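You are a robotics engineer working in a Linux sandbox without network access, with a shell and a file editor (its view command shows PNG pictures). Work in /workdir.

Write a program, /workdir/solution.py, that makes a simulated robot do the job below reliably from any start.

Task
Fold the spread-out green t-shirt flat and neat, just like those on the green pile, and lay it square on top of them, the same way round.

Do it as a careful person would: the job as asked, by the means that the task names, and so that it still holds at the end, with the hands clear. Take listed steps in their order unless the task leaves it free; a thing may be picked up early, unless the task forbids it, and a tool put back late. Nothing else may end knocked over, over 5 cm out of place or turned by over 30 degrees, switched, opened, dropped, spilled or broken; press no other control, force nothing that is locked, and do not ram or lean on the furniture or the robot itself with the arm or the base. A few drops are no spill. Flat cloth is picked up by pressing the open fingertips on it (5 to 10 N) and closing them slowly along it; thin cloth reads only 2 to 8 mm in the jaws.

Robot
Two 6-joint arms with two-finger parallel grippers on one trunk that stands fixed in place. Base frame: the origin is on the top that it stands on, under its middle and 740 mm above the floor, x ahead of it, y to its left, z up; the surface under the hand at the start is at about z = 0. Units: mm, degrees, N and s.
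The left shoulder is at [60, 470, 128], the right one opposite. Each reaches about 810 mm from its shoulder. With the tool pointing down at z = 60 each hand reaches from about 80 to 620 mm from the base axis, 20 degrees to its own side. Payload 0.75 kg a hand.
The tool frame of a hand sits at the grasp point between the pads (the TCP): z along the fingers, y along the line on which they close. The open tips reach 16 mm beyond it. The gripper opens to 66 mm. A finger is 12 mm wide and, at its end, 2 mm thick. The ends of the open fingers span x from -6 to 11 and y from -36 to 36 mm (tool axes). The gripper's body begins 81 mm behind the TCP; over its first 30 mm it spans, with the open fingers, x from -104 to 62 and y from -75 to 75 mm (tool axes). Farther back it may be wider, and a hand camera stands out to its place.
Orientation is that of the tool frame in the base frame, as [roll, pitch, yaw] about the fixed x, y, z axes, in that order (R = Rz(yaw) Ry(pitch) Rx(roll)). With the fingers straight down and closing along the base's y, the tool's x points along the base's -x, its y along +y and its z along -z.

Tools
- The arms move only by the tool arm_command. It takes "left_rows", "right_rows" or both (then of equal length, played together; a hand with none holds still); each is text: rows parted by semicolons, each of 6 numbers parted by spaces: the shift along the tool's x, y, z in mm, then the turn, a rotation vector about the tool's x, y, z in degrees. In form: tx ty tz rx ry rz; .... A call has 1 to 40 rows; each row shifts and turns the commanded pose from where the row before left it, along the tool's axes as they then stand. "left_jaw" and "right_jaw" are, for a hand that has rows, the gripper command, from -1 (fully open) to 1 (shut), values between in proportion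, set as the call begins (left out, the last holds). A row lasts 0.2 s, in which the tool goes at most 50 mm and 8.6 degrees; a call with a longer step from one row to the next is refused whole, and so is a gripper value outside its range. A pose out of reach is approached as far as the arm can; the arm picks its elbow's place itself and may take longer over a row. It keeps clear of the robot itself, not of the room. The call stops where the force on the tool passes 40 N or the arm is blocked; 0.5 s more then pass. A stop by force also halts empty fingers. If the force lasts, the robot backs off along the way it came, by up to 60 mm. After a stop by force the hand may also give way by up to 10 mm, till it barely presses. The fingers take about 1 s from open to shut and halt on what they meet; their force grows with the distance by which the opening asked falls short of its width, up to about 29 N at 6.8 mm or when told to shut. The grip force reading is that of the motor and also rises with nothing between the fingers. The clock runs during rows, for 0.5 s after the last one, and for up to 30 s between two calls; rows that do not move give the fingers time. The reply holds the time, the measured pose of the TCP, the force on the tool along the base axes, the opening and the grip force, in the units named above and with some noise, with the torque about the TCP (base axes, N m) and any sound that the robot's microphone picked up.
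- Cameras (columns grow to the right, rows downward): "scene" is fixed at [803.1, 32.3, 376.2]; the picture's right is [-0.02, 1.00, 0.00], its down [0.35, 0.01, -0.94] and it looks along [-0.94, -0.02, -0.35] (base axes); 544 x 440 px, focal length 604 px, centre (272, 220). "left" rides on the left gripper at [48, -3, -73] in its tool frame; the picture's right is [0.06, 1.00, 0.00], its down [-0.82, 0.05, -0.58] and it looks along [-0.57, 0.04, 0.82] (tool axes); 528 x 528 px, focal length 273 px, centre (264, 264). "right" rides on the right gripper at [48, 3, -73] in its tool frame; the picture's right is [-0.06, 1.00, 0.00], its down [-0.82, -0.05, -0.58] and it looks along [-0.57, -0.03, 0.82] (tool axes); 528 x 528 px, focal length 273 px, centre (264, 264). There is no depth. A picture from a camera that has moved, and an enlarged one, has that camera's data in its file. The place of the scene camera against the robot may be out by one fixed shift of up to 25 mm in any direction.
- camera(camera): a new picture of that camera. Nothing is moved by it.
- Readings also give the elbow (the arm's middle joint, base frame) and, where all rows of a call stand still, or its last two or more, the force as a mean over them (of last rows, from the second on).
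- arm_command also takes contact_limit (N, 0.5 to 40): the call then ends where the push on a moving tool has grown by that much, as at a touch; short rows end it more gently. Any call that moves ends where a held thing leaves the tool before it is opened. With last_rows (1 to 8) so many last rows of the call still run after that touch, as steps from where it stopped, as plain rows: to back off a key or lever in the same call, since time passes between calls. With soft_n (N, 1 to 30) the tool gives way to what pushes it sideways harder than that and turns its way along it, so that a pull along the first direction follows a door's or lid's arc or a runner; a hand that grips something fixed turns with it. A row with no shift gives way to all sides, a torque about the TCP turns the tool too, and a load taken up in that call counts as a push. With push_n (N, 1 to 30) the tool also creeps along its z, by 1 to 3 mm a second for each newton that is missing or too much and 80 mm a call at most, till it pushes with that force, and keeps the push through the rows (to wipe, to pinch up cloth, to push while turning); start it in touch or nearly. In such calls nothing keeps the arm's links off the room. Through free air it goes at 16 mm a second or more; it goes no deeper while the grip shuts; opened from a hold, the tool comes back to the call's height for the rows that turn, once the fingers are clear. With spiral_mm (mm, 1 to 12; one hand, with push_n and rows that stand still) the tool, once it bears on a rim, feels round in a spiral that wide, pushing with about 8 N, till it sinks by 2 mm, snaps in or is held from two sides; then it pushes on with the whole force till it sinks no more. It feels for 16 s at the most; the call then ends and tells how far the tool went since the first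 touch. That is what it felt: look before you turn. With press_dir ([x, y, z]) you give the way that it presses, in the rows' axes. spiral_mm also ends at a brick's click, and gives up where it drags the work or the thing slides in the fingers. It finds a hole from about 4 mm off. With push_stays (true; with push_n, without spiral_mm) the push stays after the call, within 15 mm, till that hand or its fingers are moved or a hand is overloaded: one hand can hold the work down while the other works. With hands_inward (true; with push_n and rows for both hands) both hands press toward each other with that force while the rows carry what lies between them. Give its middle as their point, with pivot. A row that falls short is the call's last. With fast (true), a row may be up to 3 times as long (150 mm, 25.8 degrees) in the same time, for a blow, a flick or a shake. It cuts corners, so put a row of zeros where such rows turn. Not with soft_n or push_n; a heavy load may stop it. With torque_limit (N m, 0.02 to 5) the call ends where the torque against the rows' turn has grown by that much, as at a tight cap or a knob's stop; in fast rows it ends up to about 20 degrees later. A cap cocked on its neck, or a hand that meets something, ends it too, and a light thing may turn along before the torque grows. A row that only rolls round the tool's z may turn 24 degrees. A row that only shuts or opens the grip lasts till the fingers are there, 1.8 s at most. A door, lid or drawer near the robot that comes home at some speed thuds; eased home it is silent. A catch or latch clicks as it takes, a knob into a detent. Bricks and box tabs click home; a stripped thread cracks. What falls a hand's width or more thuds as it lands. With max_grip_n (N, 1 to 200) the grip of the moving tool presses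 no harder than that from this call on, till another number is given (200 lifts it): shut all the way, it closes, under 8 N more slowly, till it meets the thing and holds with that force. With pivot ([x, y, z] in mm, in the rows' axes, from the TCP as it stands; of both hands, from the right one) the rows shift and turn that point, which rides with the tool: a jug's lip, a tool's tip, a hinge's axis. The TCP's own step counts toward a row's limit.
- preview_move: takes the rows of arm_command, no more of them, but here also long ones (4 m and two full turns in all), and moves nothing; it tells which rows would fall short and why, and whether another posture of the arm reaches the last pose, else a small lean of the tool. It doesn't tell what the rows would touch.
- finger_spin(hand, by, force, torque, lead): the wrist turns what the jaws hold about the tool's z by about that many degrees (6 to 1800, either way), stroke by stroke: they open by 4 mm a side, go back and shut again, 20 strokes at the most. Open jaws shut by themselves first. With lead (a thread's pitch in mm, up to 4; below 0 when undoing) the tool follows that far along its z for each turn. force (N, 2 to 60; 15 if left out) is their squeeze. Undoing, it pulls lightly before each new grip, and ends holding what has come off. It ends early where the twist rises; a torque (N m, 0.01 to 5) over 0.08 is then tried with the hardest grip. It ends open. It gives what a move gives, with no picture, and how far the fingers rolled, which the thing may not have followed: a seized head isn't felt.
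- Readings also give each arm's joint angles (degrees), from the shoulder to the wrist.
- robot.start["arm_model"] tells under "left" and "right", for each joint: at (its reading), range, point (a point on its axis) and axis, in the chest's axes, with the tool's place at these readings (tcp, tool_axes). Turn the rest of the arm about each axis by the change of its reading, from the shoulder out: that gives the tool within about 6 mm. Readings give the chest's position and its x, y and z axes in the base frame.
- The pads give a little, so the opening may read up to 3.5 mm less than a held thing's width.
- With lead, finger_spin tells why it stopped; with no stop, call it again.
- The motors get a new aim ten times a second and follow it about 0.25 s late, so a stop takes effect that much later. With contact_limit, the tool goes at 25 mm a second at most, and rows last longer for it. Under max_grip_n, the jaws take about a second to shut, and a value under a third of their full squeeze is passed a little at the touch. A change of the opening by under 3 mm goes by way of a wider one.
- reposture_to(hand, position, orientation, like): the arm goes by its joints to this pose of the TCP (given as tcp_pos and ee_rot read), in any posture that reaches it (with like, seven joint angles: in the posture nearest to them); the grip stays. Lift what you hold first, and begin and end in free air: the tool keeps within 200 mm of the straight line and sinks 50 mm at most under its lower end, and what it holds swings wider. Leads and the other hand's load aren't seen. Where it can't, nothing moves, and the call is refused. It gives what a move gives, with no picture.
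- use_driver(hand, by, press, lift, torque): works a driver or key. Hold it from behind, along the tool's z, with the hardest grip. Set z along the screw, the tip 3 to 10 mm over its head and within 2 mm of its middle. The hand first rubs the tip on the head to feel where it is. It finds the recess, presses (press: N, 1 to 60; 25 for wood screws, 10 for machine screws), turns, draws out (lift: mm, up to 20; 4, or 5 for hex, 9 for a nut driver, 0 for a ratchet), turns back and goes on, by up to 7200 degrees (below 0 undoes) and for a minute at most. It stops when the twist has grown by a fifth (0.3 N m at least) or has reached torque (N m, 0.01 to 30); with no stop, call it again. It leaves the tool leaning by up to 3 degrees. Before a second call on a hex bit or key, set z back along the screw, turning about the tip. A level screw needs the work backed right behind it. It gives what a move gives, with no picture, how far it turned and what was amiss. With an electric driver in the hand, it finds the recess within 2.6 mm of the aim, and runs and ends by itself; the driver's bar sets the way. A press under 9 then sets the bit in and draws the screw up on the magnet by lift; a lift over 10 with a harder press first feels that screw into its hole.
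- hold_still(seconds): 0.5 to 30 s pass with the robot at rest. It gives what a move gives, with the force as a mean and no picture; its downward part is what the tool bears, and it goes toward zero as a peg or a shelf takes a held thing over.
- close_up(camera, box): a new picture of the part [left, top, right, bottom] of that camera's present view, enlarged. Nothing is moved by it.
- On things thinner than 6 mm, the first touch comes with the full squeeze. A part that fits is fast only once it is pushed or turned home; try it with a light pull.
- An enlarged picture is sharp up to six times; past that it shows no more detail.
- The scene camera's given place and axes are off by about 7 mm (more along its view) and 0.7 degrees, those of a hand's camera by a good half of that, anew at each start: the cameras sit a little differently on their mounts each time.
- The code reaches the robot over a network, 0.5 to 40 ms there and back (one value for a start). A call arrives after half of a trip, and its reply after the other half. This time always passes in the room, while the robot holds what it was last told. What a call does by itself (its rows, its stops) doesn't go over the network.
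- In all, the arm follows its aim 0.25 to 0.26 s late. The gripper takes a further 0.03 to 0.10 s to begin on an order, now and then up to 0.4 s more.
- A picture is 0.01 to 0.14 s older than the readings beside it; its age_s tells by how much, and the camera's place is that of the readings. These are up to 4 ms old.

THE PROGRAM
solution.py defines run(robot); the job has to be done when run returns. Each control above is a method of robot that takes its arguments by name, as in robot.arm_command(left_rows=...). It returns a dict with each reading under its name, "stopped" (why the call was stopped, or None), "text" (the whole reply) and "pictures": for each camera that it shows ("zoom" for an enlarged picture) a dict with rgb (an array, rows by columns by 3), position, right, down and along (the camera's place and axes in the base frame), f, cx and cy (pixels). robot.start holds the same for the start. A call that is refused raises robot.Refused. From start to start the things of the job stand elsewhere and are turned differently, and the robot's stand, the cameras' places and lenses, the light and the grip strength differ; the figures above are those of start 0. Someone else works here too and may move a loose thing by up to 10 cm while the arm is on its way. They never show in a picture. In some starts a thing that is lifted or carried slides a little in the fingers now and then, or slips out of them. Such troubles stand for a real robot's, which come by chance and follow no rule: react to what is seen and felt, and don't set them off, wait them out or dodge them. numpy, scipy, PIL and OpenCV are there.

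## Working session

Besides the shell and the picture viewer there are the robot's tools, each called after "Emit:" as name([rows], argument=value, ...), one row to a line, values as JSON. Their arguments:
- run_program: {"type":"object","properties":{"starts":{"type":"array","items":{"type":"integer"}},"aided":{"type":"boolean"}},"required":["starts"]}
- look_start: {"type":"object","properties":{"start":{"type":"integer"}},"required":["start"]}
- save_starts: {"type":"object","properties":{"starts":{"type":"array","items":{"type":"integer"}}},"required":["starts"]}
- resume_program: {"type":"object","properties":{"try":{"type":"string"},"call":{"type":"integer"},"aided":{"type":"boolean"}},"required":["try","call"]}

Start 0 reads:
t: 0.0
left_tcp_pos: [327.4, 131.0, 205.7]
left_ee_rot: [179.4, -0.6, 179.7]
left_contact_force: [-0.1, 0.0, 0.2]
left_wrist_torque: [0.0, 0.03, 0.02]
left_width: 66.0
left_finger_force: 0.0
left_joint angles: [51.7, 14.9, 0.0, 74.5, 0.1, 91.5, 51.4]
left_elbow: [144.0, 364.1, 403.0]
right_tcp_pos: [273.2, -94.0, 259.5]
right_ee_rot: [-179.2, -0.5, -179.7]
right_contact_force: [-0.2, -0.9, -0.3]
right_wrist_torque: [0.01, 0.01, 0.01]
right_width: 66.0
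right_finger_force: 0.1
right_joint angles: [60.5, 16.3, 0.0, 62.1, 0.0, 102.5, 60.1]
right_elbow: [130.0, -347.1, 399.0]
chest position: [-0.2, -0.0, 127.9]
chest axes: [[1.0, 0.0, 0.0], [0.0, 1.0, 0.0], [0.0, 0.0, 1.0]]
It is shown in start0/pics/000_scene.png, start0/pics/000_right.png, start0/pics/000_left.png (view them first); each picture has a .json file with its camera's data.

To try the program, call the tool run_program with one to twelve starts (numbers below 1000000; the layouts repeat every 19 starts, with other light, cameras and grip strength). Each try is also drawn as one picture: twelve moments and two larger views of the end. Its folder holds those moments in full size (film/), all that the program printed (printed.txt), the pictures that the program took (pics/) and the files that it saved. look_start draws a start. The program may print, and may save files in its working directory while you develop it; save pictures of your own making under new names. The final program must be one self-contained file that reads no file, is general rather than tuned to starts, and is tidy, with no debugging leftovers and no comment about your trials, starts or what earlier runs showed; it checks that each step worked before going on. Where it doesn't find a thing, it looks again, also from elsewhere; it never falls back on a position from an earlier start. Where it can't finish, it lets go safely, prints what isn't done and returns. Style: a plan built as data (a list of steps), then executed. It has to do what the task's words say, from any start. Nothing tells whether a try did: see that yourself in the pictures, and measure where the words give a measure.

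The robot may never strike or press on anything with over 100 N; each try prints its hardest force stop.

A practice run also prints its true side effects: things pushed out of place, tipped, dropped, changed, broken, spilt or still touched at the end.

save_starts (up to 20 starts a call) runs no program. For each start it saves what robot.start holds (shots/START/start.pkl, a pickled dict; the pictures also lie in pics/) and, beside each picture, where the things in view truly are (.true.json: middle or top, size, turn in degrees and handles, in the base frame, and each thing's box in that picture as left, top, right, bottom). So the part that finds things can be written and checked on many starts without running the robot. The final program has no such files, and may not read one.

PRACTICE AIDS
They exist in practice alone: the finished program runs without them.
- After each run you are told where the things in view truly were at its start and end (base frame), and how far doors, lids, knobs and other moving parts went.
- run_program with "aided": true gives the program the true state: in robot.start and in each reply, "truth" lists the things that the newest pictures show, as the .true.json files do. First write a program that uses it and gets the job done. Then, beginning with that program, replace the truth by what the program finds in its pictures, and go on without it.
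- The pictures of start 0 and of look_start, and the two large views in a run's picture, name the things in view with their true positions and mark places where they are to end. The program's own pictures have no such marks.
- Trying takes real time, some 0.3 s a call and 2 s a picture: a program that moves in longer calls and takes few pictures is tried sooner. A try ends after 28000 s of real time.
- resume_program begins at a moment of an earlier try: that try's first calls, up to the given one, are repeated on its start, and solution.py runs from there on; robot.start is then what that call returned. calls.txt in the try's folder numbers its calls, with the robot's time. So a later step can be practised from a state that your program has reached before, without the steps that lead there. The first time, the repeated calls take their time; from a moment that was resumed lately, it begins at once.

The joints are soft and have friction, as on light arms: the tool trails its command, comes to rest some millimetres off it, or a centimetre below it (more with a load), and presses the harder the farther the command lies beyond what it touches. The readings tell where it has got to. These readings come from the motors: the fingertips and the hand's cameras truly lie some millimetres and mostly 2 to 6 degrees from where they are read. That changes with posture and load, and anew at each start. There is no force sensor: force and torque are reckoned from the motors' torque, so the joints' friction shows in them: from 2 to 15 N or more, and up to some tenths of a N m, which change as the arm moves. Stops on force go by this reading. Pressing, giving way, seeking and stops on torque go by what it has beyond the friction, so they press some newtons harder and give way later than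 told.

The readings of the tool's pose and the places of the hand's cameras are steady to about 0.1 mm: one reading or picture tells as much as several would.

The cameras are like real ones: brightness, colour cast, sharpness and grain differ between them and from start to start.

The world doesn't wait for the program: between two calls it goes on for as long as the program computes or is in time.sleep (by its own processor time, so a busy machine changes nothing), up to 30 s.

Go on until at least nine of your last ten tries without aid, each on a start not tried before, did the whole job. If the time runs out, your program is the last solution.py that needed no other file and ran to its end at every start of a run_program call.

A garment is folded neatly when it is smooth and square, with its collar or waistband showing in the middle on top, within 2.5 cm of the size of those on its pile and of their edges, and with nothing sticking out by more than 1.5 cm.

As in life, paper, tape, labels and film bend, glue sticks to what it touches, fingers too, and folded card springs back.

```bash
cd /workdir; ls -laR . | head -50; nproc; free -g; python3 --version; pip list 2>/dev/null | head -50
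```

```text
.:
total 16
drwxr-xr-x  4 agent agent 4096 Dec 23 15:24 .
drwxr-xr-x 22 root  root  4096 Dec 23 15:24 ..
drwxr-xr-x  2 agent agent 4096 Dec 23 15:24 pics
drwxr-xr-x  3 agent agent 4096 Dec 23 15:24 start0

./pics:
total 8
drwxr-xr-x 2 agent agent 4096 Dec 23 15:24 .
drwxr-xr-x 4 agent agent 4096 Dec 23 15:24 ..

./start0:
total 12
drwxr-xr-x 3 agent agent 4096 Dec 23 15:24 .
drwxr-xr-x 4 agent agent 4096 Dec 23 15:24 ..
drwxr-xr-x 2 agent agent 4096 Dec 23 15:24 pics

./start0/pics:
total 916
drwxr-xr-x 2 agent agent   4096 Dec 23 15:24 .
drwxr-xr-x 3 agent agent   4096 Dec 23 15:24 ..
-rw-r--r-- 1 agent agent    194 Jan  1  1970 000_left.json
-rw-r--r-- 1 agent agent 304172 Jan  1  1970 000_left.png
-rw-r--r-- 1 agent agent    197 Jan  1  1970 000_right.json
-rw-r--r-- 1 agent agent 321419 Jan  1  1970 000_right.png
-rw-r--r-- 1 agent agent    194 Jan  1  1970 000_scene.json
-rw-r--r-- 1 agent agent 283243 Jan  1  1970 000_scene.png
2
               total        used        free      shared  buff/cache   available
Mem:               3           0           3           0           0           3
Swap:              0           0           0
Python 3.13.15
```

View /workdir/start0/pics/000_scene.png

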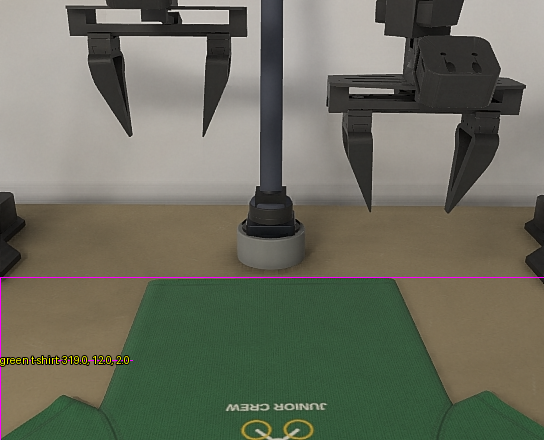

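View /workdir/start0/pics/000_right.png

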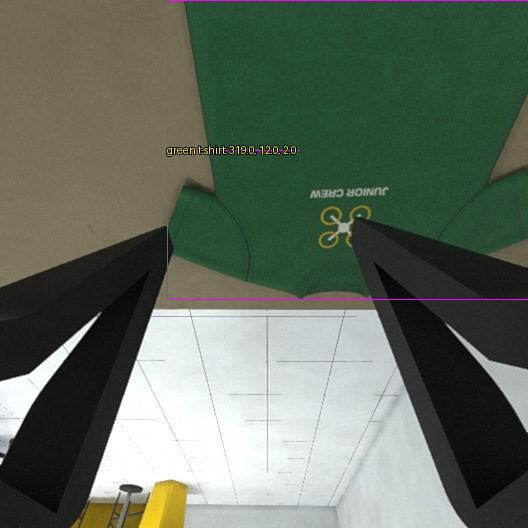

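View /workdir/start0/pics/000_left.png

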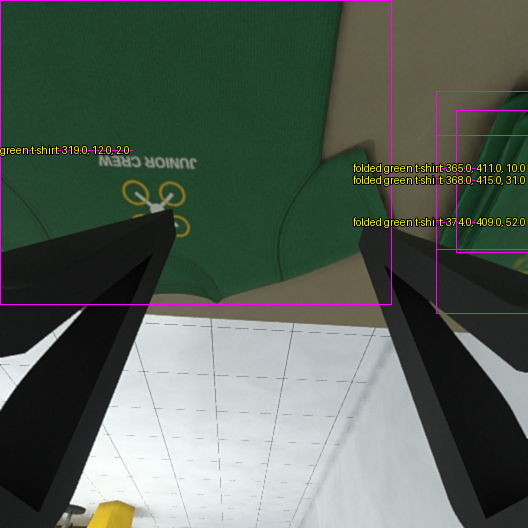

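Emit:
save_starts(starts=[0,1,2,3,4,5,6,7,8,9,10,11,12,13,14,15,16,17,18])

```text
shots/0: start.pkl, pics/000_scene.true.json, pics/000_right.true.json, pics/000_left.true.json
shots/1: start.pkl, pics/000_scene.true.json, pics/000_right.true.json, pics/000_left.true.json
shots/2: start.pkl, pics/000_scene.true.json, pics/000_right.true.json, pics/000_left.true.json
shots/3: start.pkl, pics/000_scene.true.json, pics/000_right.true.json, pics/000_left.true.json
shots/4: start.pkl, pics/000_scene.true.json, pics/000_right.true.json, pics/000_left.true.json
shots/5: start.pkl, pics/000_scene.true.json, pics/000_right.true.json, pics/000_left.true.json
shots/6: start.pkl, pics/000_scene.true.json, pics/000_right.true.json, pics/000_left.true.json
shots/7: start.pkl, pics/000_scene.true.json, pics/000_right.true.json, pics/000_left.true.json
shots/8: start.pkl, pics/000_scene.true.json, pics/000_right.true.json, pics/000_left.true.json
shots/9: start.pkl, pics/000_scene.true.json, pics/000_right.true.json, pics/000_left.true.json
shots/10: start.pkl, pics/000_scene.true.json, pics/000_right.true.json, pics/000_left.true.json
shots/11: start.pkl, pics/000_scene.true.json, pics/000_right.true.json, pics/000_left.true.json
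shots/12: start.pkl, pics/000_scene.true.json, pics/000_right.true.json, pics/000_left.true.json
shots/13: start.pkl, pics/000_scene.true.json, pics/000_right.true.json, pics/000_left.true.json
shots/14: start.pkl, pics/000_scene.true.json, pics/000_right.true.json, pics/000_left.true.json
shots/15: start.pkl, pics/000_scene.true.json, pics/000_right.true.json, pics/000_left.true.json
shots/16: start.pkl, pics/000_scene.true.json, pics/000_right.true.json, pics/000_left.true.json
shots/17: start.pkl, pics/000_scene.true.json, pics/000_right.true.json, pics/000_left.true.json
shots/18: start.pkl, pics/000_scene.true.json, pics/000_right.true.json, pics/000_left.true.json
```

```bash
cd /workdir; cat start0/pics/*.json; ls -R shots | head -30; python3 -c "import numpy, scipy, cv2, PIL; print(numpy.__version__, scipy.__version__, cv2.__version__, PIL.__version__)"; python3 -c "import matplotlib"
```

```text
{"position": [280.2, 127.9, 279.0], "right": [-0.0556, 0.9983, 0.0131], "down": [0.8222, 0.0383, 0.568], "along": [0.5666, 0.0424, -0.8229], "f": 272.8, "cx": 264.0, "cy": 264.0, "age_s": 0.051}{"position": [226.2, -90.6, 332.4], "right": [0.0535, 0.9984, -0.0133], "down": [0.8209, -0.0365, 0.5699], "along": [0.5686, -0.0415, -0.8215], "f": 272.8, "cx": 264.0, "cy": 264.0, "age_s": 0.024}{"position": [803.1, 32.3, 376.2], "right": [-0.0189, 0.9998, 0.0], "down": [0.3451, 0.0065, -0.9386], "along": [-0.9384, -0.0178, -0.3451], "f": 604.4, "cx": 272.0, "cy": 220.0, "age_s": 0.055}shots:
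0
1
10
11
12
13
14
15
16
17
18
2
3
4
5
6
7
8
9

shots/0:
pics
start.pkl

shots/0/pics:
000_left.json
000_left.png
000_left.true.json
000_right.json
2.3.5 1.16.1 4.12.0 12.3.0Traceback (most recent call last):
  File "<string>", line 1, in <module>
    import matplotlib
ModuleNotFoundError: No module named 'matplotlib'
```

```bash
cd /workdir; cat shots/0/pics/000_left.true.json; echo; python3 -c "
import pickle, json
d=pickle.load(open('shots/0/start.pkl','rb'))
for k,v in d.items():
    if k=='pictures':
        for c,p in v.items(): print(c,{a:(b if a!='rgb' else b.shape) for a,b in p.items()})
    else: print(k,v)
for s in range(19):
    th={}
    for c in ['scene','left','right']:
        t=json.load(open(f'shots/{s}/pics/000_{c}.true.json'))
        print(s,c,json.dumps(t)[:900])
"
python3 -c "
from PIL import Image
for g in range(4):
    W=Image.new('RGB',(1600,5*400))
    for i,s in enumerate(range(g*5,min(19,g*5+5))):
        for j,c in enumerate(['scene','right','left']):
            im=Image.open(f'shots/{s}/pics/000_{c}.png'); im=im.resize((int(im.width*400/im.height),400))
            W.paste(im,([0,500,900][j],i*400))
    W.crop((0,0,1300,2000)).save(f'pics/starts{g}.png')
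"
```

```text
{"time_s": 0.0, "things": [{"name": "green t-shirt", "centre": [319.0, 12.0, 2.0], "corners": [[443.0, -235.0, 3.0], [424.0, 269.0, 3.0], [81.0, 170.0, 2.0], [94.0, -163.0, 2.0]], "top_z": 9.0, "own_corners": [[81.0, 170.0, 2.0], [94.0, -163.0, 2.0], [443.0, -235.0, 3.0], [424.0, 269.0, 3.0]], "lies_open": 1.0, "neck": [522.0, 20.0, 2.0], "box": [0, 0, 391, 304]}, {"name": "folded green t-shirt", "centre": [374.0, 409.0, 52.0], "size": [189.0, 229.0, 21.0], "yaw": 90.0, "tilt": 0, "foot_top_z": [42.0, 62.0], "box": [436, 135, 528, 313]}, {"name": "folded green t-shirt", "centre": [368.0, 415.0, 31.0], "size": [189.0, 229.0, 21.0], "yaw": 91.0, "tilt": 0, "foot_top_z": [18.0, 43.0], "box": [456, 110, 528, 252]}, {"name": "folded green t-shirt", "centre": [365.0, 411.0, 10.0], "size": [189.0, 229.0, 21.0], "yaw": 89.0, "tilt": 0, "foot_top_z": [-2.0, 22.0], "box": [436, 91, 528, 249]}]}
stopped None
text t: 0.0
left_tcp_pos: [327.4, 131.0, 205.7]
left_ee_rot: [179.4, -0.6, 179.7]
left_contact_force: [-0.1, 0.0, 0.2]
left_wrist_torque: [0.0, 0.03, 0.02]
left_width: 66.0
left_finger_force: 0.0
left_joint angles: [51.7, 14.9, 0.0, 74.5, 0.1, 91.5, 51.4]
left_elbow: [144.0, 364.1, 403.0]
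right_tcp_pos: [273.2, -94.0, 259.5]
right_ee_rot: [-179.2, -0.5, -179.7]
right_contact_force: [-0.2, -0.9, -0.3]
right_wrist_torque: [0.01, 0.01, 0.01]
right_width: 66.0
right_finger_force: 0.1
right_joint angles: [60.5, 16.3, 0.0, 62.1, 0.0, 102.5, 60.1]
right_elbow: [130.0, -347.1, 399.0]
chest position: [-0.2, -0.0, 127.9]
chest axes: [[1.0, 0.0, 0.0], [0.0, 1.0, 0.0], [0.0, 0.0, 1.0]]
t 0.0
left_tcp_pos [327.4, 131.0, 205.7]
left_ee_rot [179.4, -0.6, 179.7]
left_contact_force [-0.1, 0.0, 0.2]
left_wrist_torque [0.0, 0.03, 0.02]
left_width 66.0
left_finger_force 0.0
left_joint angles [51.7, 14.9, 0.0, 74.5, 0.1, 91.5, 51.4]
left_elbow [144.0, 364.1, 403.0]
right_tcp_pos [273.2, -94.0, 259.5]
right_ee_rot [-179.2, -0.5, -179.7]
right_contact_force [-0.2, -0.9, -0.3]
right_wrist_torque [0.01, 0.01, 0.01]
right_width 66.0
right_finger_force 0.1
right_joint angles [60.5, 16.3, 0.0, 62.1, 0.0, 102.5, 60.1]
right_elbow [130.0, -347.1, 399.0]
chest position [-0.2, -0.0, 127.9]
chest axes [[1.0, 0.0, 0.0], [0.0, 1.0, 0.0], [0.0, 0.0, 1.0]]
scene {'position': array([803.1,  32.3, 376.2]), 'right': array([-0.0189,  0.9998,  0.    ]), 'down': array([ 0.3451,  0.0065, -0.9386]), 'along': array([-0.9384, -0.0178, -0.3451]), 'f': 604.4, 'cx': 272.0, 'cy': 220.0, 'age_s': 0.055, 'rgb': (440, 544, 3)}
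right {'position': array([226.2, -90.6, 332.4]), 'right': array([ 0.0535,  0.9984, -0.0133]), 'down': array([ 0.8209, -0.0365,  0.5699]), 'along': array([ 0.5686, -0.0415, -0.8215]), 'f': 272.8, 'cx': 264.0, 'cy': 264.0, 'age_s': 0.024, 'rgb': (528, 528, 3)}
left {'position': array([280.2, 127.9, 279. ]), 'right': array([-0.0556,  0.9983,  0.0131]), 'down': array([0.8222, 0.0383, 0.568 ]), 'along': array([ 0.5666,  0.0424, -0.8229]), 'f': 272.8, 'cx': 264.0, 'cy': 264.0, 'age_s': 0.051, 'rgb': (528, 528, 3)}
arm_model {'left': {'at': [51.67, 14.92, 0.0, 74.51, 0.12, 91.46, 51.36], 'range': [[-175.0, 175.0], [-104.0, 70.0], [0.0, 0.0], [2.0, 178.0], [-175.0, 175.0], [-105.0, 126.0], [-175.0, 175.0]], 'point': [[60.0, 470.0, -48.0], [60.0, 470.0, 0.0], [60.0, 470.0, 0.0], [143.6, 364.3, 274.6], [267.6, 207.4, 276.6], [329.6, 128.9, 277.6], [328.4, 130.1, 172.9]], 'axis': [[0.0, 0.0, -1.0], [0.7845, 0.6201, 0.0], [0.0, 0.0, 0.0], [0.7845, 0.6201, 0.0], [-0.6201, 0.7845, -0.01], [0.7845, 0.6201, -0.002], [0.0112, -0.011, 0.9999]], 'slides': [False, False, False, False, False, False, False], 'tcp': [327.5, 131.1, 77.9], 'tool_axes': [[-0.9999, 0.0047, 0.0105], [0.0048, 0.9999, 0.0109], [-0.0104, 0.011, -0.9999]]}, 'right': {'at': [60.47, 16.34, 0.0, 62.11, 0.04, 102.51, 60.1], 'range': [[-175.0, 175.0], [-104.0, 70.0], [0.0, 0.0], [2.0, 178.0], [-175.0, 175.0], [-105.0, 126.0], [-175.0, 175.0]], 'point': [[60.0, -470.0, -48.0], [60.0, -470.0, 0.0], [60.0, -470.0, 0.0], [129.8, -346.8, 271.2], [226.4, -176.3, 311.2], [274.6, -91.1, 331.2], [273.7, -92.6, 226.5]], 'axis': [[0.0, 0.0, 1.0], [-0.8701, 0.4929, 0.0], [0.0, 0.0, 0.0], [-0.8701, 0.4929, 0.0], [0.4829, 0.8525, 0.2002], [-0.8702, 0.4928, 0.0007], [-0.0089, -0.0143, -0.9999]], 'slides': [False, False, False, False, False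, False, False], 'tcp': [273.0, -93.9, 131.5], 'tool_axes': [[-1.0, -0.0058, 0.0082], [-0.0059, 0.9999, -0.0142], [-0.0081, -0.0143, -0.9999]]}}
0 scene {"time_s": 0.0, "things": [{"name": "green t-shirt", "centre": [319.0, 12.0, 2.0], "corners": [[443.0, -235.0, 3.0], [424.0, 269.0, 3.0], [81.0, 170.0, 2.0], [94.0, -163.0, 2.0]], "top_z": 9.0, "own_corners": [[81.0, 170.0, 2.0], [94.0, -163.0, 2.0], [443.0, -235.0, 3.0], [424.0, 269.0, 3.0]], "lies_open": 1.0, "neck": [522.0, 20.0, 2.0], "box": [0, 277, 544, 440]}, {"name": "folded green t-shirt", "centre": [374.0, 409.0, 52.0], "size": [189.0, 229.0, 21.0], "yaw": 90.0, "tilt": 0, "foot_top_z": [42.0, 62.0]}, {"name": "folded green t-shirt", "centre": [368.0, 415.0, 31.0], "size": [189.0, 229.0, 21.0], "yaw": 91.0, "tilt": 0, "foot_top_z": [18.0, 43.0]}, {"name": "folded green t-shirt", "centre": [365.0, 411.0, 10.0], "size": [189.0, 229.0, 21.0], "yaw": 89.0, "tilt": 0, "foot_top_z": [-2.0, 22.0]}]}
0 left {"time_s": 0.0, "things": [{"name": "green t-shirt", "centre": [319.0, 12.0, 2.0], "corners": [[443.0, -235.0, 3.0], [424.0, 269.0, 3.0], [81.0, 170.0, 2.0], [94.0, -163.0, 2.0]], "top_z": 9.0, "own_corners": [[81.0, 170.0, 2.0], [94.0, -163.0, 2.0], [443.0, -235.0, 3.0], [424.0, 269.0, 3.0]], "lies_open": 1.0, "neck": [522.0, 20.0, 2.0], "box": [0, 0, 391, 304]}, {"name": "folded green t-shirt", "centre": [374.0, 409.0, 52.0], "size": [189.0, 229.0, 21.0], "yaw": 90.0, "tilt": 0, "foot_top_z": [42.0, 62.0], "box": [436, 135, 528, 313]}, {"name": "folded green t-shirt", "centre": [368.0, 415.0, 31.0], "size": [189.0, 229.0, 21.0], "yaw": 91.0, "tilt": 0, "foot_top_z": [18.0, 43.0], "box": [456, 110, 528, 252]}, {"name": "folded green t-shirt", "centre": [365.0, 411.0, 10.0], "size": [189.0, 229.0, 21.0], "yaw": 89.0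, "tilt": 0, "foot_top_z": [-2.0, 22.0], "box": [436, 91, 528, 249]}]}
0 right {"time_s": 0.0, "things": [{"name": "green t-shirt", "centre": [319.0, 12.0, 2.0], "corners": [[443.0, -235.0, 3.0], [424.0, 269.0, 3.0], [81.0, 170.0, 2.0], [94.0, -163.0, 2.0]], "top_z": 9.0, "own_corners": [[81.0, 170.0, 2.0], [94.0, -163.0, 2.0], [443.0, -235.0, 3.0], [424.0, 269.0, 3.0]], "lies_open": 1.0, "neck": [522.0, 20.0, 2.0], "box": [167, 0, 528, 299]}, {"name": "folded green t-shirt", "centre": [374.0, 409.0, 52.0], "size": [189.0, 229.0, 21.0], "yaw": 90.0, "tilt": 0, "foot_top_z": [42.0, 62.0]}, {"name": "folded green t-shirt", "centre": [368.0, 415.0, 31.0], "size": [189.0, 229.0, 21.0], "yaw": 91.0, "tilt": 0, "foot_top_z": [18.0, 43.0]}, {"name": "folded green t-shirt", "centre": [365.0, 411.0, 10.0], "size": [189.0, 229.0, 21.0], "yaw": 89.0, "tilt": 0, "foot_top_z": [-2.0, 22.0]}]}
1 scene {"time_s": 0.0, "things": [{"name": "green t-shirt", "centre": [282.0, 20.0, 2.0], "corners": [[446.0, -203.0, 3.0], [342.0, 291.0, 3.0], [21.0, 135.0, 2.0], [90.0, -190.0, 2.0]], "top_z": 8.0, "own_corners": [[21.0, 135.0, 2.0], [90.0, -190.0, 2.0], [446.0, -203.0, 3.0], [342.0, 291.0, 3.0]], "lies_open": 1.0, "neck": [481.0, 62.0, 2.0], "box": [79, 277, 544, 440]}, {"name": "folded green t-shirt", "centre": [374.0, 459.0, 52.0], "size": [189.0, 229.0, 21.0], "yaw": 90.0, "tilt": 0, "foot_top_z": [42.0, 62.0], "box": [103, 186, 250, 245]}, {"name": "folded green t-shirt", "centre": [368.0, 465.0, 31.0], "size": [189.0, 229.0, 21.0], "yaw": 91.0, "tilt": 0, "foot_top_z": [18.0, 43.0], "box": [104, 217, 249, 256]}, {"name": "folded green t-shirt", "centre": [365.0, 461.0, 10.0], "size": [189.0, 229.0, 21.0], "yaw": 89.0, "tilt": 0, "foot_top_z": [-2.0, 22.0], "box": [103, 228, 249, 270]}]
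1 left {"time_s": 0.0, "things": [{"name": "green t-shirt", "centre": [282.0, 20.0, 2.0], "corners": [[446.0, -203.0, 3.0], [342.0, 291.0, 3.0], [21.0, 135.0, 2.0], [90.0, -190.0, 2.0]], "top_z": 8.0, "own_corners": [[21.0, 135.0, 2.0], [90.0, -190.0, 2.0], [446.0, -203.0, 3.0], [342.0, 291.0, 3.0]], "lies_open": 1.0, "neck": [481.0, 62.0, 2.0], "box": [0, 0, 172, 150]}, {"name": "folded green t-shirt", "centre": [374.0, 459.0, 52.0], "size": [189.0, 229.0, 21.0], "yaw": 90.0, "tilt": 0, "foot_top_z": [42.0, 62.0], "box": [302, 0, 528, 210]}, {"name": "folded green t-shirt", "centre": [368.0, 465.0, 31.0], "size": [189.0, 229.0, 21.0], "yaw": 91.0, "tilt": 0, "foot_top_z": [18.0, 43.0]}, {"name": "folded green t-shirt", "centre": [365.0, 461.0, 10.0], "size": [189.0, 229.0, 21.0], "yaw": 89.0, "tilt": 0, "foot_top_z": [-2.0, 22.0], "box": [293, 0, 329, 172]}]}
1 right {"time_s": 0.0, "things": [{"name": "green t-shirt", "centre": [282.0, 20.0, 2.0], "corners": [[446.0, -203.0, 3.0], [342.0, 291.0, 3.0], [21.0, 135.0, 2.0], [90.0, -190.0, 2.0]], "top_z": 8.0, "own_corners": [[21.0, 135.0, 2.0], [90.0, -190.0, 2.0], [446.0, -203.0, 3.0], [342.0, 291.0, 3.0]], "lies_open": 1.0, "neck": [481.0, 62.0, 2.0], "box": [149, 0, 528, 270]}, {"name": "folded green t-shirt", "centre": [374.0, 459.0, 52.0], "size": [189.0, 229.0, 21.0], "yaw": 90.0, "tilt": 0, "foot_top_z": [42.0, 62.0]}, {"name": "folded green t-shirt", "centre": [368.0, 465.0, 31.0], "size": [189.0, 229.0, 21.0], "yaw": 91.0, "tilt": 0, "foot_top_z": [18.0, 43.0]}, {"name": "folded green t-shirt", "centre": [365.0, 461.0, 10.0], "size": [189.0, 229.0, 21.0], "yaw": 89.0, "tilt": 0, "foot_top_z": [-2.0, 22.0]}]}
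2 scene {"time_s": 0.0, "things": [{"name": "green t-shirt", "centre": [284.0, -69.0, 2.0], "corners": [[397.0, -322.0, 3.0], [400.0, 183.0, 3.0], [53.0, 99.0, 2.0], [52.0, -234.0, 2.0]], "top_z": 8.0, "own_corners": [[53.0, 99.0, 2.0], [52.0, -234.0, 2.0], [397.0, -322.0, 3.0], [400.0, 183.0, 3.0]], "lies_open": 1.0, "neck": [487.0, -70.0, 2.0], "box": [87, 251, 516, 440]}, {"name": "folded green t-shirt", "centre": [324.0, 359.0, 52.0], "size": [189.0, 229.0, 21.0], "yaw": 90.0, "tilt": 0, "foot_top_z": [42.0, 62.0]}, {"name": "folded green t-shirt", "centre": [318.0, 365.0, 31.0], "size": [189.0, 229.0, 21.0], "yaw": 91.0, "tilt": 0, "foot_top_z": [18.0, 43.0]}, {"name": "folded green t-shirt", "centre": [315.0, 361.0, 10.0], "size": [189.0, 229.0, 21.0], "yaw": 89.0, "tilt": 0, "foot_top_z": [-2.0, 22.0]}]}
2 left {"time_s": 0.0, "things": [{"name": "green t-shirt", "centre": [284.0, -69.0, 2.0], "corners": [[397.0, -322.0, 3.0], [400.0, 183.0, 3.0], [53.0, 99.0, 2.0], [52.0, -234.0, 2.0]], "top_z": 8.0, "own_corners": [[53.0, 99.0, 2.0], [52.0, -234.0, 2.0], [397.0, -322.0, 3.0], [400.0, 183.0, 3.0]], "lies_open": 1.0, "neck": [487.0, -70.0, 2.0], "box": [0, 0, 354, 273]}, {"name": "folded green t-shirt", "centre": [324.0, 359.0, 52.0], "size": [189.0, 229.0, 21.0], "yaw": 90.0, "tilt": 0, "foot_top_z": [42.0, 62.0], "box": [449, 95, 528, 267]}, {"name": "folded green t-shirt", "centre": [318.0, 365.0, 31.0], "size": [189.0, 229.0, 21.0], "yaw": 91.0, "tilt": 0, "foot_top_z": [18.0, 43.0], "box": [442, 61, 528, 241]}, {"name": "folded green t-shirt", "centre": [315.0, 361.0, 10.0], "size": [189.0, 229.0, 21.0], "yaw": 89.0, "tilt": 0, "foot_top_z": [-2.0, 22.0], "box": [423, 7, 528, 239]}]}
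2 right {"time_s": 0.0, "things": [{"name": "green t-shirt", "centre": [284.0, -69.0, 2.0], "corners": [[397.0, -322.0, 3.0], [400.0, 183.0, 3.0], [53.0, 99.0, 2.0], [52.0, -234.0, 2.0]], "top_z": 8.0, "own_corners": [[53.0, 99.0, 2.0], [52.0, -234.0, 2.0], [397.0, -322.0, 3.0], [400.0, 183.0, 3.0]], "lies_open": 1.0, "neck": [487.0, -70.0, 2.0], "box": [211, 0, 528, 212]}, {"name": "folded green t-shirt", "centre": [324.0, 359.0, 52.0], "size": [189.0, 229.0, 21.0], "yaw": 90.0, "tilt": 0, "foot_top_z": [42.0, 62.0]}, {"name": "folded green t-shirt", "centre": [318.0, 365.0, 31.0], "size": [189.0, 229.0, 21.0], "yaw": 91.0, "tilt": 0, "foot_top_z": [18.0, 43.0]}, {"name": "folded green t-shirt", "centre": [315.0, 361.0, 10.0], "size": [189.0, 229.0, 21.0], "yaw": 89.0, "tilt": 0, "foot_top_z": [-2.0, 22.0]}]}
3 scene {"time_s": 0.0, "things": [{"name": "green t-shirt", "centre": [264.0, 73.0, 2.0], "corners": [[410.0, -163.0, 3.0], [346.0, 338.0, 3.0], [13.0, 209.0, 2.0], [56.0, -122.0, 2.0]], "top_z": 8.0, "own_corners": [[13.0, 209.0, 2.0], [56.0, -122.0, 2.0], [410.0, -163.0, 3.0], [346.0, 338.0, 3.0]], "lies_open": 1.0, "neck": [465.0, 98.0, 2.0], "box": [33, 292, 451, 440]}, {"name": "folded green t-shirt", "centre": [324.0, 509.0, 52.0], "size": [189.0, 229.0, 21.0], "yaw": 90.0, "tilt": 0, "foot_top_z": [42.0, 62.0]}, {"name": "folded green t-shirt", "centre": [318.0, 515.0, 31.0], "size": [189.0, 229.0, 21.0], "yaw": 91.0, "tilt": 0, "foot_top_z": [18.0, 43.0]}, {"name": "folded green t-shirt", "centre": [315.0, 511.0, 10.0], "size": [189.0, 229.0, 21.0], "yaw": 89.0, "tilt": 0, "foot_top_z": [-2.0, 22.0]}]}
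3 left {"time_s": 0.0, "things": [{"name": "green t-shirt", "centre": [264.0, 73.0, 2.0], "corners": [[410.0, -163.0, 3.0], [346.0, 338.0, 3.0], [13.0, 209.0, 2.0], [56.0, -122.0, 2.0]], "top_z": 8.0, "own_corners": [[13.0, 209.0, 2.0], [56.0, -122.0, 2.0], [410.0, -163.0, 3.0], [346.0, 338.0, 3.0]], "lies_open": 1.0, "neck": [465.0, 98.0, 2.0], "box": [0, 0, 320, 247]}, {"name": "folded green t-shirt", "centre": [324.0, 509.0, 52.0], "size": [189.0, 229.0, 21.0], "yaw": 90.0, "tilt": 0, "foot_top_z": [42.0, 62.0], "box": [383, 17, 528, 252]}, {"name": "folded green t-shirt", "centre": [318.0, 515.0, 31.0], "size": [189.0, 229.0, 21.0], "yaw": 91.0, "tilt": 0, "foot_top_z": [18.0, 43.0], "box": [382, 25, 481, 230]}, {"name": "folded green t-shirt", "centre": [315.0, 511.0, 10.0], "size": [189.0, 229.0, 21.0], "yaw": 89.0, "tilt": 0, "foot_top_z": [-2.0, 22.0], "box": [370, 17, 476, 229]}]}
3 right {"time_s": 0.0, "things": [{"name": "green t-shirt", "centre": [264.0, 73.0, 2.0], "corners": [[410.0, -163.0, 3.0], [346.0, 338.0, 3.0], [13.0, 209.0, 2.0], [56.0, -122.0, 2.0]], "top_z": 8.0, "own_corners": [[13.0, 209.0, 2.0], [56.0, -122.0, 2.0], [410.0, -163.0, 3.0], [346.0, 338.0, 3.0]], "lies_open": 1.0, "neck": [465.0, 98.0, 2.0], "box": [130, 0, 528, 262]}, {"name": "folded green t-shirt", "centre": [324.0, 509.0, 52.0], "size": [189.0, 229.0, 21.0], "yaw": 90.0, "tilt": 0, "foot_top_z": [42.0, 62.0]}, {"name": "folded green t-shirt", "centre": [318.0, 515.0, 31.0], "size": [189.0, 229.0, 21.0], "yaw": 91.0, "tilt": 0, "foot_top_z": [18.0, 43.0]}, {"name": "folded green t-shirt", "centre": [315.0, 511.0, 10.0], "size": [189.0, 229.0, 21.0], "yaw": 89.0, "tilt": 0, "foot_top_z": [-2.0, 22.0]}]}
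4 scene {"time_s": 0.0, "things": [{"name": "green t-shirt", "centre": [320.0, 83.0, 2.0], "corners": [[464.0, -154.0, 3.0], [404.0, 347.0, 3.0], [71.0, 221.0, 2.0], [110.0, -110.0, 2.0]], "top_z": 9.0, "own_corners": [[71.0, 221.0, 2.0], [110.0, -110.0, 2.0], [464.0, -154.0, 3.0], [404.0, 347.0, 3.0]], "lies_open": 1.0, "neck": [522.0, 107.0, 2.0], "box": [32, 255, 359, 391]}, {"name": "folded green t-shirt", "centre": [374.0, 509.0, 52.0], "size": [189.0, 229.0, 21.0], "yaw": 90.0, "tilt": 0, "foot_top_z": [42.0, 62.0], "box": [392, 279, 531, 351]}, {"name": "folded green t-shirt", "centre": [368.0, 515.0, 31.0], "size": [189.0, 229.0, 21.0], "yaw": 91.0, "tilt": 0, "foot_top_z": [18.0, 43.0], "box": [393, 293, 534, 364]}, {"name": "folded green t-shirt", "centre": [365.0, 511.0, 10.0], "size": [189.0, 229.0, 21.0], "yaw": 89.0, "tilt": 0, "foot_top_z": [-2.0, 22.0], "box": [390, 300, 524, 374
< truncated lines 58-85 >
...0], "corners": [[415.0, -244.0, 3.0], [392.0, 260.0, 3.0], [50.0, 159.0, 2.0], [65.0, -174.0, 2.0]], "top_z": 9.0, "own_corners": [[50.0, 159.0, 2.0], [65.0, -174.0, 2.0], [415.0, -244.0, 3.0], [392.0, 260.0, 3.0]], "lies_open": 1.0, "neck": [492.0, 12.0, 2.0], "box": [0, 0, 307, 241]}, {"name": "folded green t-shirt", "centre": [374.0, 409.0, 52.0], "size": [189.0, 229.0, 21.0], "yaw": 90.0, "tilt": 0, "foot_top_z": [42.0, 62.0], "box": [345, 44, 528, 280]}, {"name": "folded green t-shirt", "centre": [368.0, 415.0, 31.0], "size": [189.0, 229.0, 21.0], "yaw": 91.0, "tilt": 0, "foot_top_z": [18.0, 43.0], "box": [347, 51, 455, 260]}, {"name": "folded green t-shirt", "centre": [365.0, 411.0, 10.0], "size": [189.0, 229.0, 21.0], "yaw": 89.0, "tilt": 0, "foot_top_z": [-2.0, 22.0], "box": [337, 42, 528, 255]}]}
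13 right {"time_s": 0.0, "things": [{"name": "green t-shirt", "centre": [289.0, 3.0, 2.0], "corners": [[415.0, -244.0, 3.0], [392.0, 260.0, 3.0], [50.0, 159.0, 2.0], [65.0, -174.0, 2.0]], "top_z": 9.0, "own_corners": [[50.0, 159.0, 2.0], [65.0, -174.0, 2.0], [415.0, -244.0, 3.0], [392.0, 260.0, 3.0]], "lies_open": 1.0, "neck": [492.0, 12.0, 2.0], "box": [156, 0, 528, 268]}, {"name": "folded green t-shirt", "centre": [374.0, 409.0, 52.0], "size": [189.0, 229.0, 21.0], "yaw": 90.0, "tilt": 0, "foot_top_z": [42.0, 62.0]}, {"name": "folded green t-shirt", "centre": [368.0, 415.0, 31.0], "size": [189.0, 229.0, 21.0], "yaw": 91.0, "tilt": 0, "foot_top_z": [18.0, 43.0]}, {"name": "folded green t-shirt", "centre": [365.0, 411.0, 10.0], "size": [189.0, 229.0, 21.0], "yaw": 89.0, "tilt": 0, "foot_top_z": [-2.0, 22.0]}]}
14 scene {"time_s": 0.0, "things": [{"name": "green t-shirt", "centre": [280.0, 101.0, 2.0], "corners": [[390.0, -153.0, 3.0], [399.0, 351.0, 3.0], [52.0, 271.0, 2.0], [46.0, -62.0, 2.0]], "top_z": 8.0, "own_corners": [[52.0, 271.0, 2.0], [46.0, -62.0, 2.0], [390.0, -153.0, 3.0], [399.0, 351.0, 3.0]], "lies_open": 1.0, "neck": [483.0, 97.0, 2.0], "box": [0, 306, 434, 440]}, {"name": "folded green t-shirt", "centre": [324.0, 509.0, 52.0], "size": [189.0, 229.0, 21.0], "yaw": 90.0, "tilt": 0, "foot_top_z": [42.0, 62.0]}, {"name": "folded green t-shirt", "centre": [318.0, 515.0, 31.0], "size": [189.0, 229.0, 21.0], "yaw": 91.0, "tilt": 0, "foot_top_z": [18.0, 43.0]}, {"name": "folded green t-shirt", "centre": [315.0, 511.0, 10.0], "size": [189.0, 229.0, 21.0], "yaw": 89.0, "tilt": 0, "foot_top_z": [-2.0, 22.0]}]}
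14 left {"time_s": 0.0, "things": [{"name": "green t-shirt", "centre": [280.0, 101.0, 2.0], "corners": [[390.0, -153.0, 3.0], [399.0, 351.0, 3.0], [52.0, 271.0, 2.0], [46.0, -62.0, 2.0]], "top_z": 8.0, "own_corners": [[52.0, 271.0, 2.0], [46.0, -62.0, 2.0], [390.0, -153.0, 3.0], [399.0, 351.0, 3.0]], "lies_open": 1.0, "neck": [483.0, 97.0, 2.0], "box": [0, 0, 313, 242]}, {"name": "folded green t-shirt", "centre": [324.0, 509.0, 52.0], "size": [189.0, 229.0, 21.0], "yaw": 90.0, "tilt": 0, "foot_top_z": [42.0, 62.0], "box": [371, 12, 528, 239]}, {"name": "folded green t-shirt", "centre": [318.0, 515.0, 31.0], "size": [189.0, 229.0, 21.0], "yaw": 91.0, "tilt": 0, "foot_top_z": [18.0, 43.0], "box": [369, 19, 462, 211]}, {"name": "folded green t-shirt", "centre": [315.0, 511.0, 10.0], "size": [189.0, 229.0, 21.0], "yaw": 89.0, "tilt": 0, "foot_top_z": [-2.0, 22.0], "box": [356, 11, 528, 215]}]}
14 right {"time_s": 0.0, "things": [{"name": "green t-shirt", "centre": [280.0, 101.0, 2.0], "corners": [[390.0, -153.0, 3.0], [399.0, 351.0, 3.0], [52.0, 271.0, 2.0], [46.0, -62.0, 2.0]], "top_z": 8.0, "own_corners": [[52.0, 271.0, 2.0], [46.0, -62.0, 2.0], [390.0, -153.0, 3.0], [399.0, 351.0, 3.0]], "lies_open": 1.0, "neck": [483.0, 97.0, 2.0], "box": [119, 0, 528, 292]}, {"name": "folded green t-shirt", "centre": [324.0, 509.0, 52.0], "size": [189.0, 229.0, 21.0], "yaw": 90.0, "tilt": 0, "foot_top_z": [42.0, 62.0]}, {"name": "folded green t-shirt", "centre": [318.0, 515.0, 31.0], "size": [189.0, 229.0, 21.0], "yaw": 91.0, "tilt": 0, "foot_top_z": [18.0, 43.0]}, {"name": "folded green t-shirt", "centre": [315.0, 511.0, 10.0], "size": [189.0, 229.0, 21.0], "yaw": 89.0, "tilt": 0, "foot_top_z": [-2.0, 22.0]}]}
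15 scene {"time_s": 0.0, "things": [{"name": "green t-shirt", "centre": [323.0, 5.0, 2.0], "corners": [[435.0, -249.0, 3.0], [440.0, 256.0, 3.0], [93.0, 174.0, 2.0], [90.0, -159.0, 2.0]], "top_z": 8.0, "own_corners": [[93.0, 174.0, 2.0], [90.0, -159.0, 2.0], [435.0, -249.0, 3.0], [440.0, 256.0, 3.0]], "lies_open": 1.0, "neck": [526.0, 3.0, 2.0], "box": [129, 283, 450, 440]}, {"name": "folded green t-shirt", "centre": [374.0, 409.0, 52.0], "size": [189.0, 229.0, 21.0], "yaw": 90.0, "tilt": 0, "foot_top_z": [42.0, 62.0]}, {"name": "folded green t-shirt", "centre": [368.0, 415.0, 31.0], "size": [189.0, 229.0, 21.0], "yaw": 91.0, "tilt": 0, "foot_top_z": [18.0, 43.0]}, {"name": "folded green t-shirt", "centre": [365.0, 411.0, 10.0], "size": [189.0, 229.0, 21.0], "yaw": 89.0, "tilt": 0, "foot_top_z": [-2.0, 22.0]}]}
15 left {"time_s": 0.0, "things": [{"name": "green t-shirt", "centre": [323.0, 5.0, 2.0], "corners": [[435.0, -249.0, 3.0], [440.0, 256.0, 3.0], [93.0, 174.0, 2.0], [90.0, -159.0, 2.0]], "top_z": 8.0, "own_corners": [[93.0, 174.0, 2.0], [90.0, -159.0, 2.0], [435.0, -249.0, 3.0], [440.0, 256.0, 3.0]], "lies_open": 1.0, "neck": [526.0, 3.0, 2.0], "box": [0, 0, 336, 290]}, {"name": "folded green t-shirt", "centre": [374.0, 409.0, 52.0], "size": [189.0, 229.0, 21.0], "yaw": 90.0, "tilt": 0, "foot_top_z": [42.0, 62.0], "box": [407, 68, 528, 276]}, {"name": "folded green t-shirt", "centre": [368.0, 415.0, 31.0], "size": [189.0, 229.0, 21.0], "yaw": 91.0, "tilt": 0, "foot_top_z": [18.0, 43.0], "box": [402, 70, 508, 234]}, {"name": "folded green t-shirt", "centre": [365.0, 411.0, 10.0], "size": [189.0, 229.0, 21.0], "yaw": 89.0, "tilt": 0, "foot_top_z": [-2.0, 22.0], "box": [386, 58, 511, 232]}]}
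15 right {"time_s": 0.0, "things": [{"name": "green t-shirt", "centre": [323.0, 5.0, 2.0], "corners": [[435.0, -249.0, 3.0], [440.0, 256.0, 3.0], [93.0, 174.0, 2.0], [90.0, -159.0, 2.0]], "top_z": 8.0, "own_corners": [[93.0, 174.0, 2.0], [90.0, -159.0, 2.0], [435.0, -249.0, 3.0], [440.0, 256.0, 3.0]], "lies_open": 1.0, "neck": [526.0, 3.0, 2.0], "box": [200, 0, 528, 279]}, {"name": "folded green t-shirt", "centre": [374.0, 409.0, 52.0], "size": [189.0, 229.0, 21.0], "yaw": 90.0, "tilt": 0, "foot_top_z": [42.0, 62.0]}, {"name": "folded green t-shirt", "centre": [368.0, 415.0, 31.0], "size": [189.0, 229.0, 21.0], "yaw": 91.0, "tilt": 0, "foot_top_z": [18.0, 43.0]}, {"name": "folded green t-shirt", "centre": [365.0, 411.0, 10.0], "size": [189.0, 229.0, 21.0], "yaw": 89.0, "tilt": 0, "foot_top_z": [-2.0, 22.0]}]}
16 scene {"time_s": 0.0, "things": [{"name": "green t-shirt", "centre": [283.0, -2.0, 2.0], "corners": [[400.0, -253.0, 3.0], [396.0, 251.0, 3.0], [50.0, 163.0, 2.0], [53.0, -170.0, 2.0]], "top_z": 8.0, "own_corners": [[50.0, 163.0, 2.0], [53.0, -170.0, 2.0], [400.0, -253.0, 3.0], [396.0, 251.0, 3.0]], "lies_open": 1.0, "neck": [486.0, -1.0, 2.0], "box": [11, 298, 483, 440]}, {"name": "folded green t-shirt", "centre": [324.0, 409.0, 52.0], "size": [189.0, 229.0, 21.0], "yaw": 90.0, "tilt": 0, "foot_top_z": [42.0, 62.0]}, {"name": "folded green t-shirt", "centre": [318.0, 415.0, 31.0], "size": [189.0, 229.0, 21.0], "yaw": 91.0, "tilt": 0, "foot_top_z": [18.0, 43.0]}, {"name": "folded green t-shirt", "centre": [315.0, 411.0, 10.0], "size": [189.0, 229.0, 21.0], "yaw": 89.0, "tilt": 0, "foot_top_z": [-2.0, 22.0]}]}
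16 left {"time_s": 0.0, "things": [{"name": "green t-shirt", "centre": [283.0, -2.0, 2.0], "corners": [[400.0, -253.0, 3.0], [396.0, 251.0, 3.0], [50.0, 163.0, 2.0], [53.0, -170.0, 2.0]], "top_z": 8.0, "own_corners": [[50.0, 163.0, 2.0], [53.0, -170.0, 2.0], [400.0, -253.0, 3.0], [396.0, 251.0, 3.0]], "lies_open": 1.0, "neck": [486.0, -1.0, 2.0], "box": [0, 0, 314, 268]}, {"name": "folded green t-shirt", "centre": [324.0, 409.0, 52.0], "size": [189.0, 229.0, 21.0], "yaw": 90.0, "tilt": 0, "foot_top_z": [42.0, 62.0], "box": [371, 55, 528, 262]}, {"name": "folded green t-shirt", "centre": [318.0, 415.0, 31.0], "size": [189.0, 229.0, 21.0], "yaw": 91.0, "tilt": 0, "foot_top_z": [18.0, 43.0], "box": [369, 60, 528, 231]}, {"name": "folded green t-shirt", "centre": [315.0, 411.0, 10.0], "size": [189.0, 229.0, 21.0], "yaw": 89.0, "tilt": 0, "foot_top_z": [-2.0, 22.0], "box": [356, 52, 528, 234]}]}
16 right {"time_s": 0.0, "things": [{"name": "green t-shirt", "centre": [283.0, -2.0, 2.0], "corners": [[400.0, -253.0, 3.0], [396.0, 251.0, 3.0], [50.0, 163.0, 2.0], [53.0, -170.0, 2.0]], "top_z": 8.0, "own_corners": [[50.0, 163.0, 2.0], [53.0, -170.0, 2.0], [400.0, -253.0, 3.0], [396.0, 251.0, 3.0]], "lies_open": 1.0, "neck": [486.0, -1.0, 2.0], "box": [133, 0, 528, 264]}, {"name": "folded green t-shirt", "centre": [324.0, 409.0, 52.0], "size": [189.0, 229.0, 21.0], "yaw": 90.0, "tilt": 0, "foot_top_z": [42.0, 62.0]}, {"name": "folded green t-shirt", "centre": [318.0, 415.0, 31.0], "size": [189.0, 229.0, 21.0], "yaw": 91.0, "tilt": 0, "foot_top_z": [18.0, 43.0]}, {"name": "folded green t-shirt", "centre": [315.0, 411.0, 10.0], "size": [189.0, 229.0, 21.0], "yaw": 89.0, "tilt": 0, "foot_top_z": [-2.0, 22.0]}]}
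17 scene {"time_s": 0.0, "things": [{"name": "green t-shirt", "centre": [325.0, -41.0, 2.0], "corners": [[439.0, -294.0, 3.0], [440.0, 211.0, 3.0], [94.0, 126.0, 2.0], [93.0, -207.0, 2.0]], "top_z": 9.0, "own_corners": [[94.0, 126.0, 2.0], [93.0, -207.0, 2.0], [439.0, -294.0, 3.0], [440.0, 211.0, 3.0]], "lies_open": 1.0, "neck": [528.0, -41.0, 2.0], "box": [0, 278, 443, 440]}, {"name": "folded green t-shirt", "centre": [374.0, 409.0, 52.0], "size": [189.0, 229.0, 21.0], "yaw": 90.0, "tilt": 0, "foot_top_z": [42.0, 62.0]}, {"name": "folded green t-shirt", "centre": [368.0, 415.0, 31.0], "size": [189.0, 229.0, 21.0], "yaw": 91.0, "tilt": 0, "foot_top_z": [18.0, 43.0]}, {"name": "folded green t-shirt", "centre": [365.0, 411.0, 10.0], "size": [189.0, 229.0, 21.0], "yaw": 89.0, "tilt": 0, "foot_top_z": [-2.0, 22.0]}]}
17 left {"time_s": 0.0, "things": [{"name": "green t-shirt", "centre": [325.0, -41.0, 2.0], "corners": [[439.0, -294.0, 3.0], [440.0, 211.0, 3.0], [94.0, 126.0, 2.0], [93.0, -207.0, 2.0]], "top_z": 9.0, "own_corners": [[94.0, 126.0, 2.0], [93.0, -207.0, 2.0], [439.0, -294.0, 3.0], [440.0, 211.0, 3.0]], "lies_open": 1.0, "neck": [528.0, -41.0, 2.0], "box": [0, 0, 280, 260]}, {"name": "folded green t-shirt", "centre": [374.0, 409.0, 52.0], "size": [189.0, 229.0, 21.0], "yaw": 90.0, "tilt": 0, "foot_top_z": [42.0, 62.0], "box": [395, 5, 528, 283]}, {"name": "folded green t-shirt", "centre": [368.0, 415.0, 31.0], "size": [189.0, 229.0, 21.0], "yaw": 91.0, "tilt": 0, "foot_top_z": [18.0, 43.0], "box": [392, 16, 507, 224]}, {"name": "folded green t-shirt", "centre": [365.0, 411.0, 10.0], "size": [189.0, 229.0, 21.0], "yaw": 89.0, "tilt": 0, "foot_top_z": [-2.0, 22.0], "box": [376, 7, 500, 223]}]}
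17 right {"time_s": 0.0, "things": [{"name": "green t-shirt", "centre": [325.0, -41.0, 2.0], "corners": [[439.0, -294.0, 3.0], [440.0, 211.0, 3.0], [94.0, 126.0, 2.0], [93.0, -207.0, 2.0]], "top_z": 9.0, "own_corners": [[94.0, 126.0, 2.0], [93.0, -207.0, 2.0], [439.0, -294.0, 3.0], [440.0, 211.0, 3.0]], "lies_open": 1.0, "neck": [528.0, -41.0, 2.0], "box": [133, 0, 528, 282]}, {"name": "folded green t-shirt", "centre": [374.0, 409.0, 52.0], "size": [189.0, 229.0, 21.0], "yaw": 90.0, "tilt": 0, "foot_top_z": [42.0, 62.0]}, {"name": "folded green t-shirt", "centre": [368.0, 415.0, 31.0], "size": [189.0, 229.0, 21.0], "yaw": 91.0, "tilt": 0, "foot_top_z": [18.0, 43.0]}, {"name": "folded green t-shirt", "centre": [365.0, 411.0, 10.0], "size": [189.0, 229.0, 21.0], "yaw": 89.0, "tilt": 0, "foot_top_z": [-2.0, 22.0]}]}
18 scene {"time_s": 0.0, "things": [{"name": "green t-shirt", "centre": [278.0, 35.0, 2.0], "corners": [[391.0, -218.0, 3.0], [395.0, 286.0, 3.0], [48.0, 203.0, 2.0], [45.0, -129.0, 2.0]], "top_z": 9.0, "own_corners": [[48.0, 203.0, 2.0], [45.0, -129.0, 2.0], [391.0, -218.0, 3.0], [395.0, 286.0, 3.0]], "lies_open": 1.0, "neck": [481.0, 33.0, 2.0], "box": [0, 284, 414, 440]}, {"name": "folded green t-shirt", "centre": [374.0, 459.0, 52.0], "size": [189.0, 229.0, 21.0], "yaw": 90.0, "tilt": 0, "foot_top_z": [42.0, 62.0]}, {"name": "folded green t-shirt", "centre": [368.0, 465.0, 31.0], "size": [189.0, 229.0, 21.0], "yaw": 91.0, "tilt": 0, "foot_top_z": [18.0, 43.0]}, {"name": "folded green t-shirt", "centre": [365.0, 461.0, 10.0], "size": [189.0, 229.0, 21.0], "yaw": 89.0, "tilt": 0, "foot_top_z": [-2.0, 22.0]}]}
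18 left {"time_s": 0.0, "things": [{"name": "green t-shirt", "centre": [278.0, 35.0, 2.0], "corners": [[391.0, -218.0, 3.0], [395.0, 286.0, 3.0], [48.0, 203.0, 2.0], [45.0, -129.0, 2.0]], "top_z": 9.0, "own_corners": [[48.0, 203.0, 2.0], [45.0, -129.0, 2.0], [391.0, -218.0, 3.0], [395.0, 286.0, 3.0]], "lies_open": 1.0, "neck": [481.0, 33.0, 2.0], "box": [0, 0, 301, 211]}, {"name": "folded green t-shirt", "centre": [374.0, 459.0, 52.0], "size": [189.0, 229.0, 21.0], "yaw": 90.0, "tilt": 0, "foot_top_z": [42.0, 62.0], "box": [376, 0, 528, 264]}, {"name": "folded green t-shirt", "centre": [368.0, 465.0, 31.0], "size": [189.0, 229.0, 21.0], "yaw": 91.0, "tilt": 0, "foot_top_z": [18.0, 43.0], "box": [374, 9, 492, 216]}, {"name": "folded green t-shirt", "centre": [365.0, 461.0, 10.0], "size": [189.0, 229.0, 21.0], "yaw": 89.0, "tilt": 0, "foot_top_z": [-2.0, 22.0], "box": [359, 1, 487, 215]}]}
18 right {"time_s": 0.0, "things": [{"name": "green t-shirt", "centre": [278.0, 35.0, 2.0], "corners": [[391.0, -218.0, 3.0], [395.0, 286.0, 3.0], [48.0, 203.0, 2.0], [45.0, -129.0, 2.0]], "top_z": 9.0, "own_corners": [[48.0, 203.0, 2.0], [45.0, -129.0, 2.0], [391.0, -218.0, 3.0], [395.0, 286.0, 3.0]], "lies_open": 1.0, "neck": [481.0, 33.0, 2.0], "box": [108, 0, 519, 295]}, {"name": "folded green t-shirt", "centre": [374.0, 459.0, 52.0], "size": [189.0, 229.0, 21.0], "yaw": 90.0, "tilt": 0, "foot_top_z": [42.0, 62.0]}, {"name": "folded green t-shirt", "centre": [368.0, 465.0, 31.0], "size": [189.0, 229.0, 21.0], "yaw": 91.0, "tilt": 0, "foot_top_z": [18.0, 43.0]}, {"name": "folded green t-shirt", "centre": [365.0, 461.0, 10.0], "size": [189.0, 229.0, 21.0], "yaw": 89.0, "tilt": 0, "foot_top_z": [-2.0, 22.0]}]}
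```

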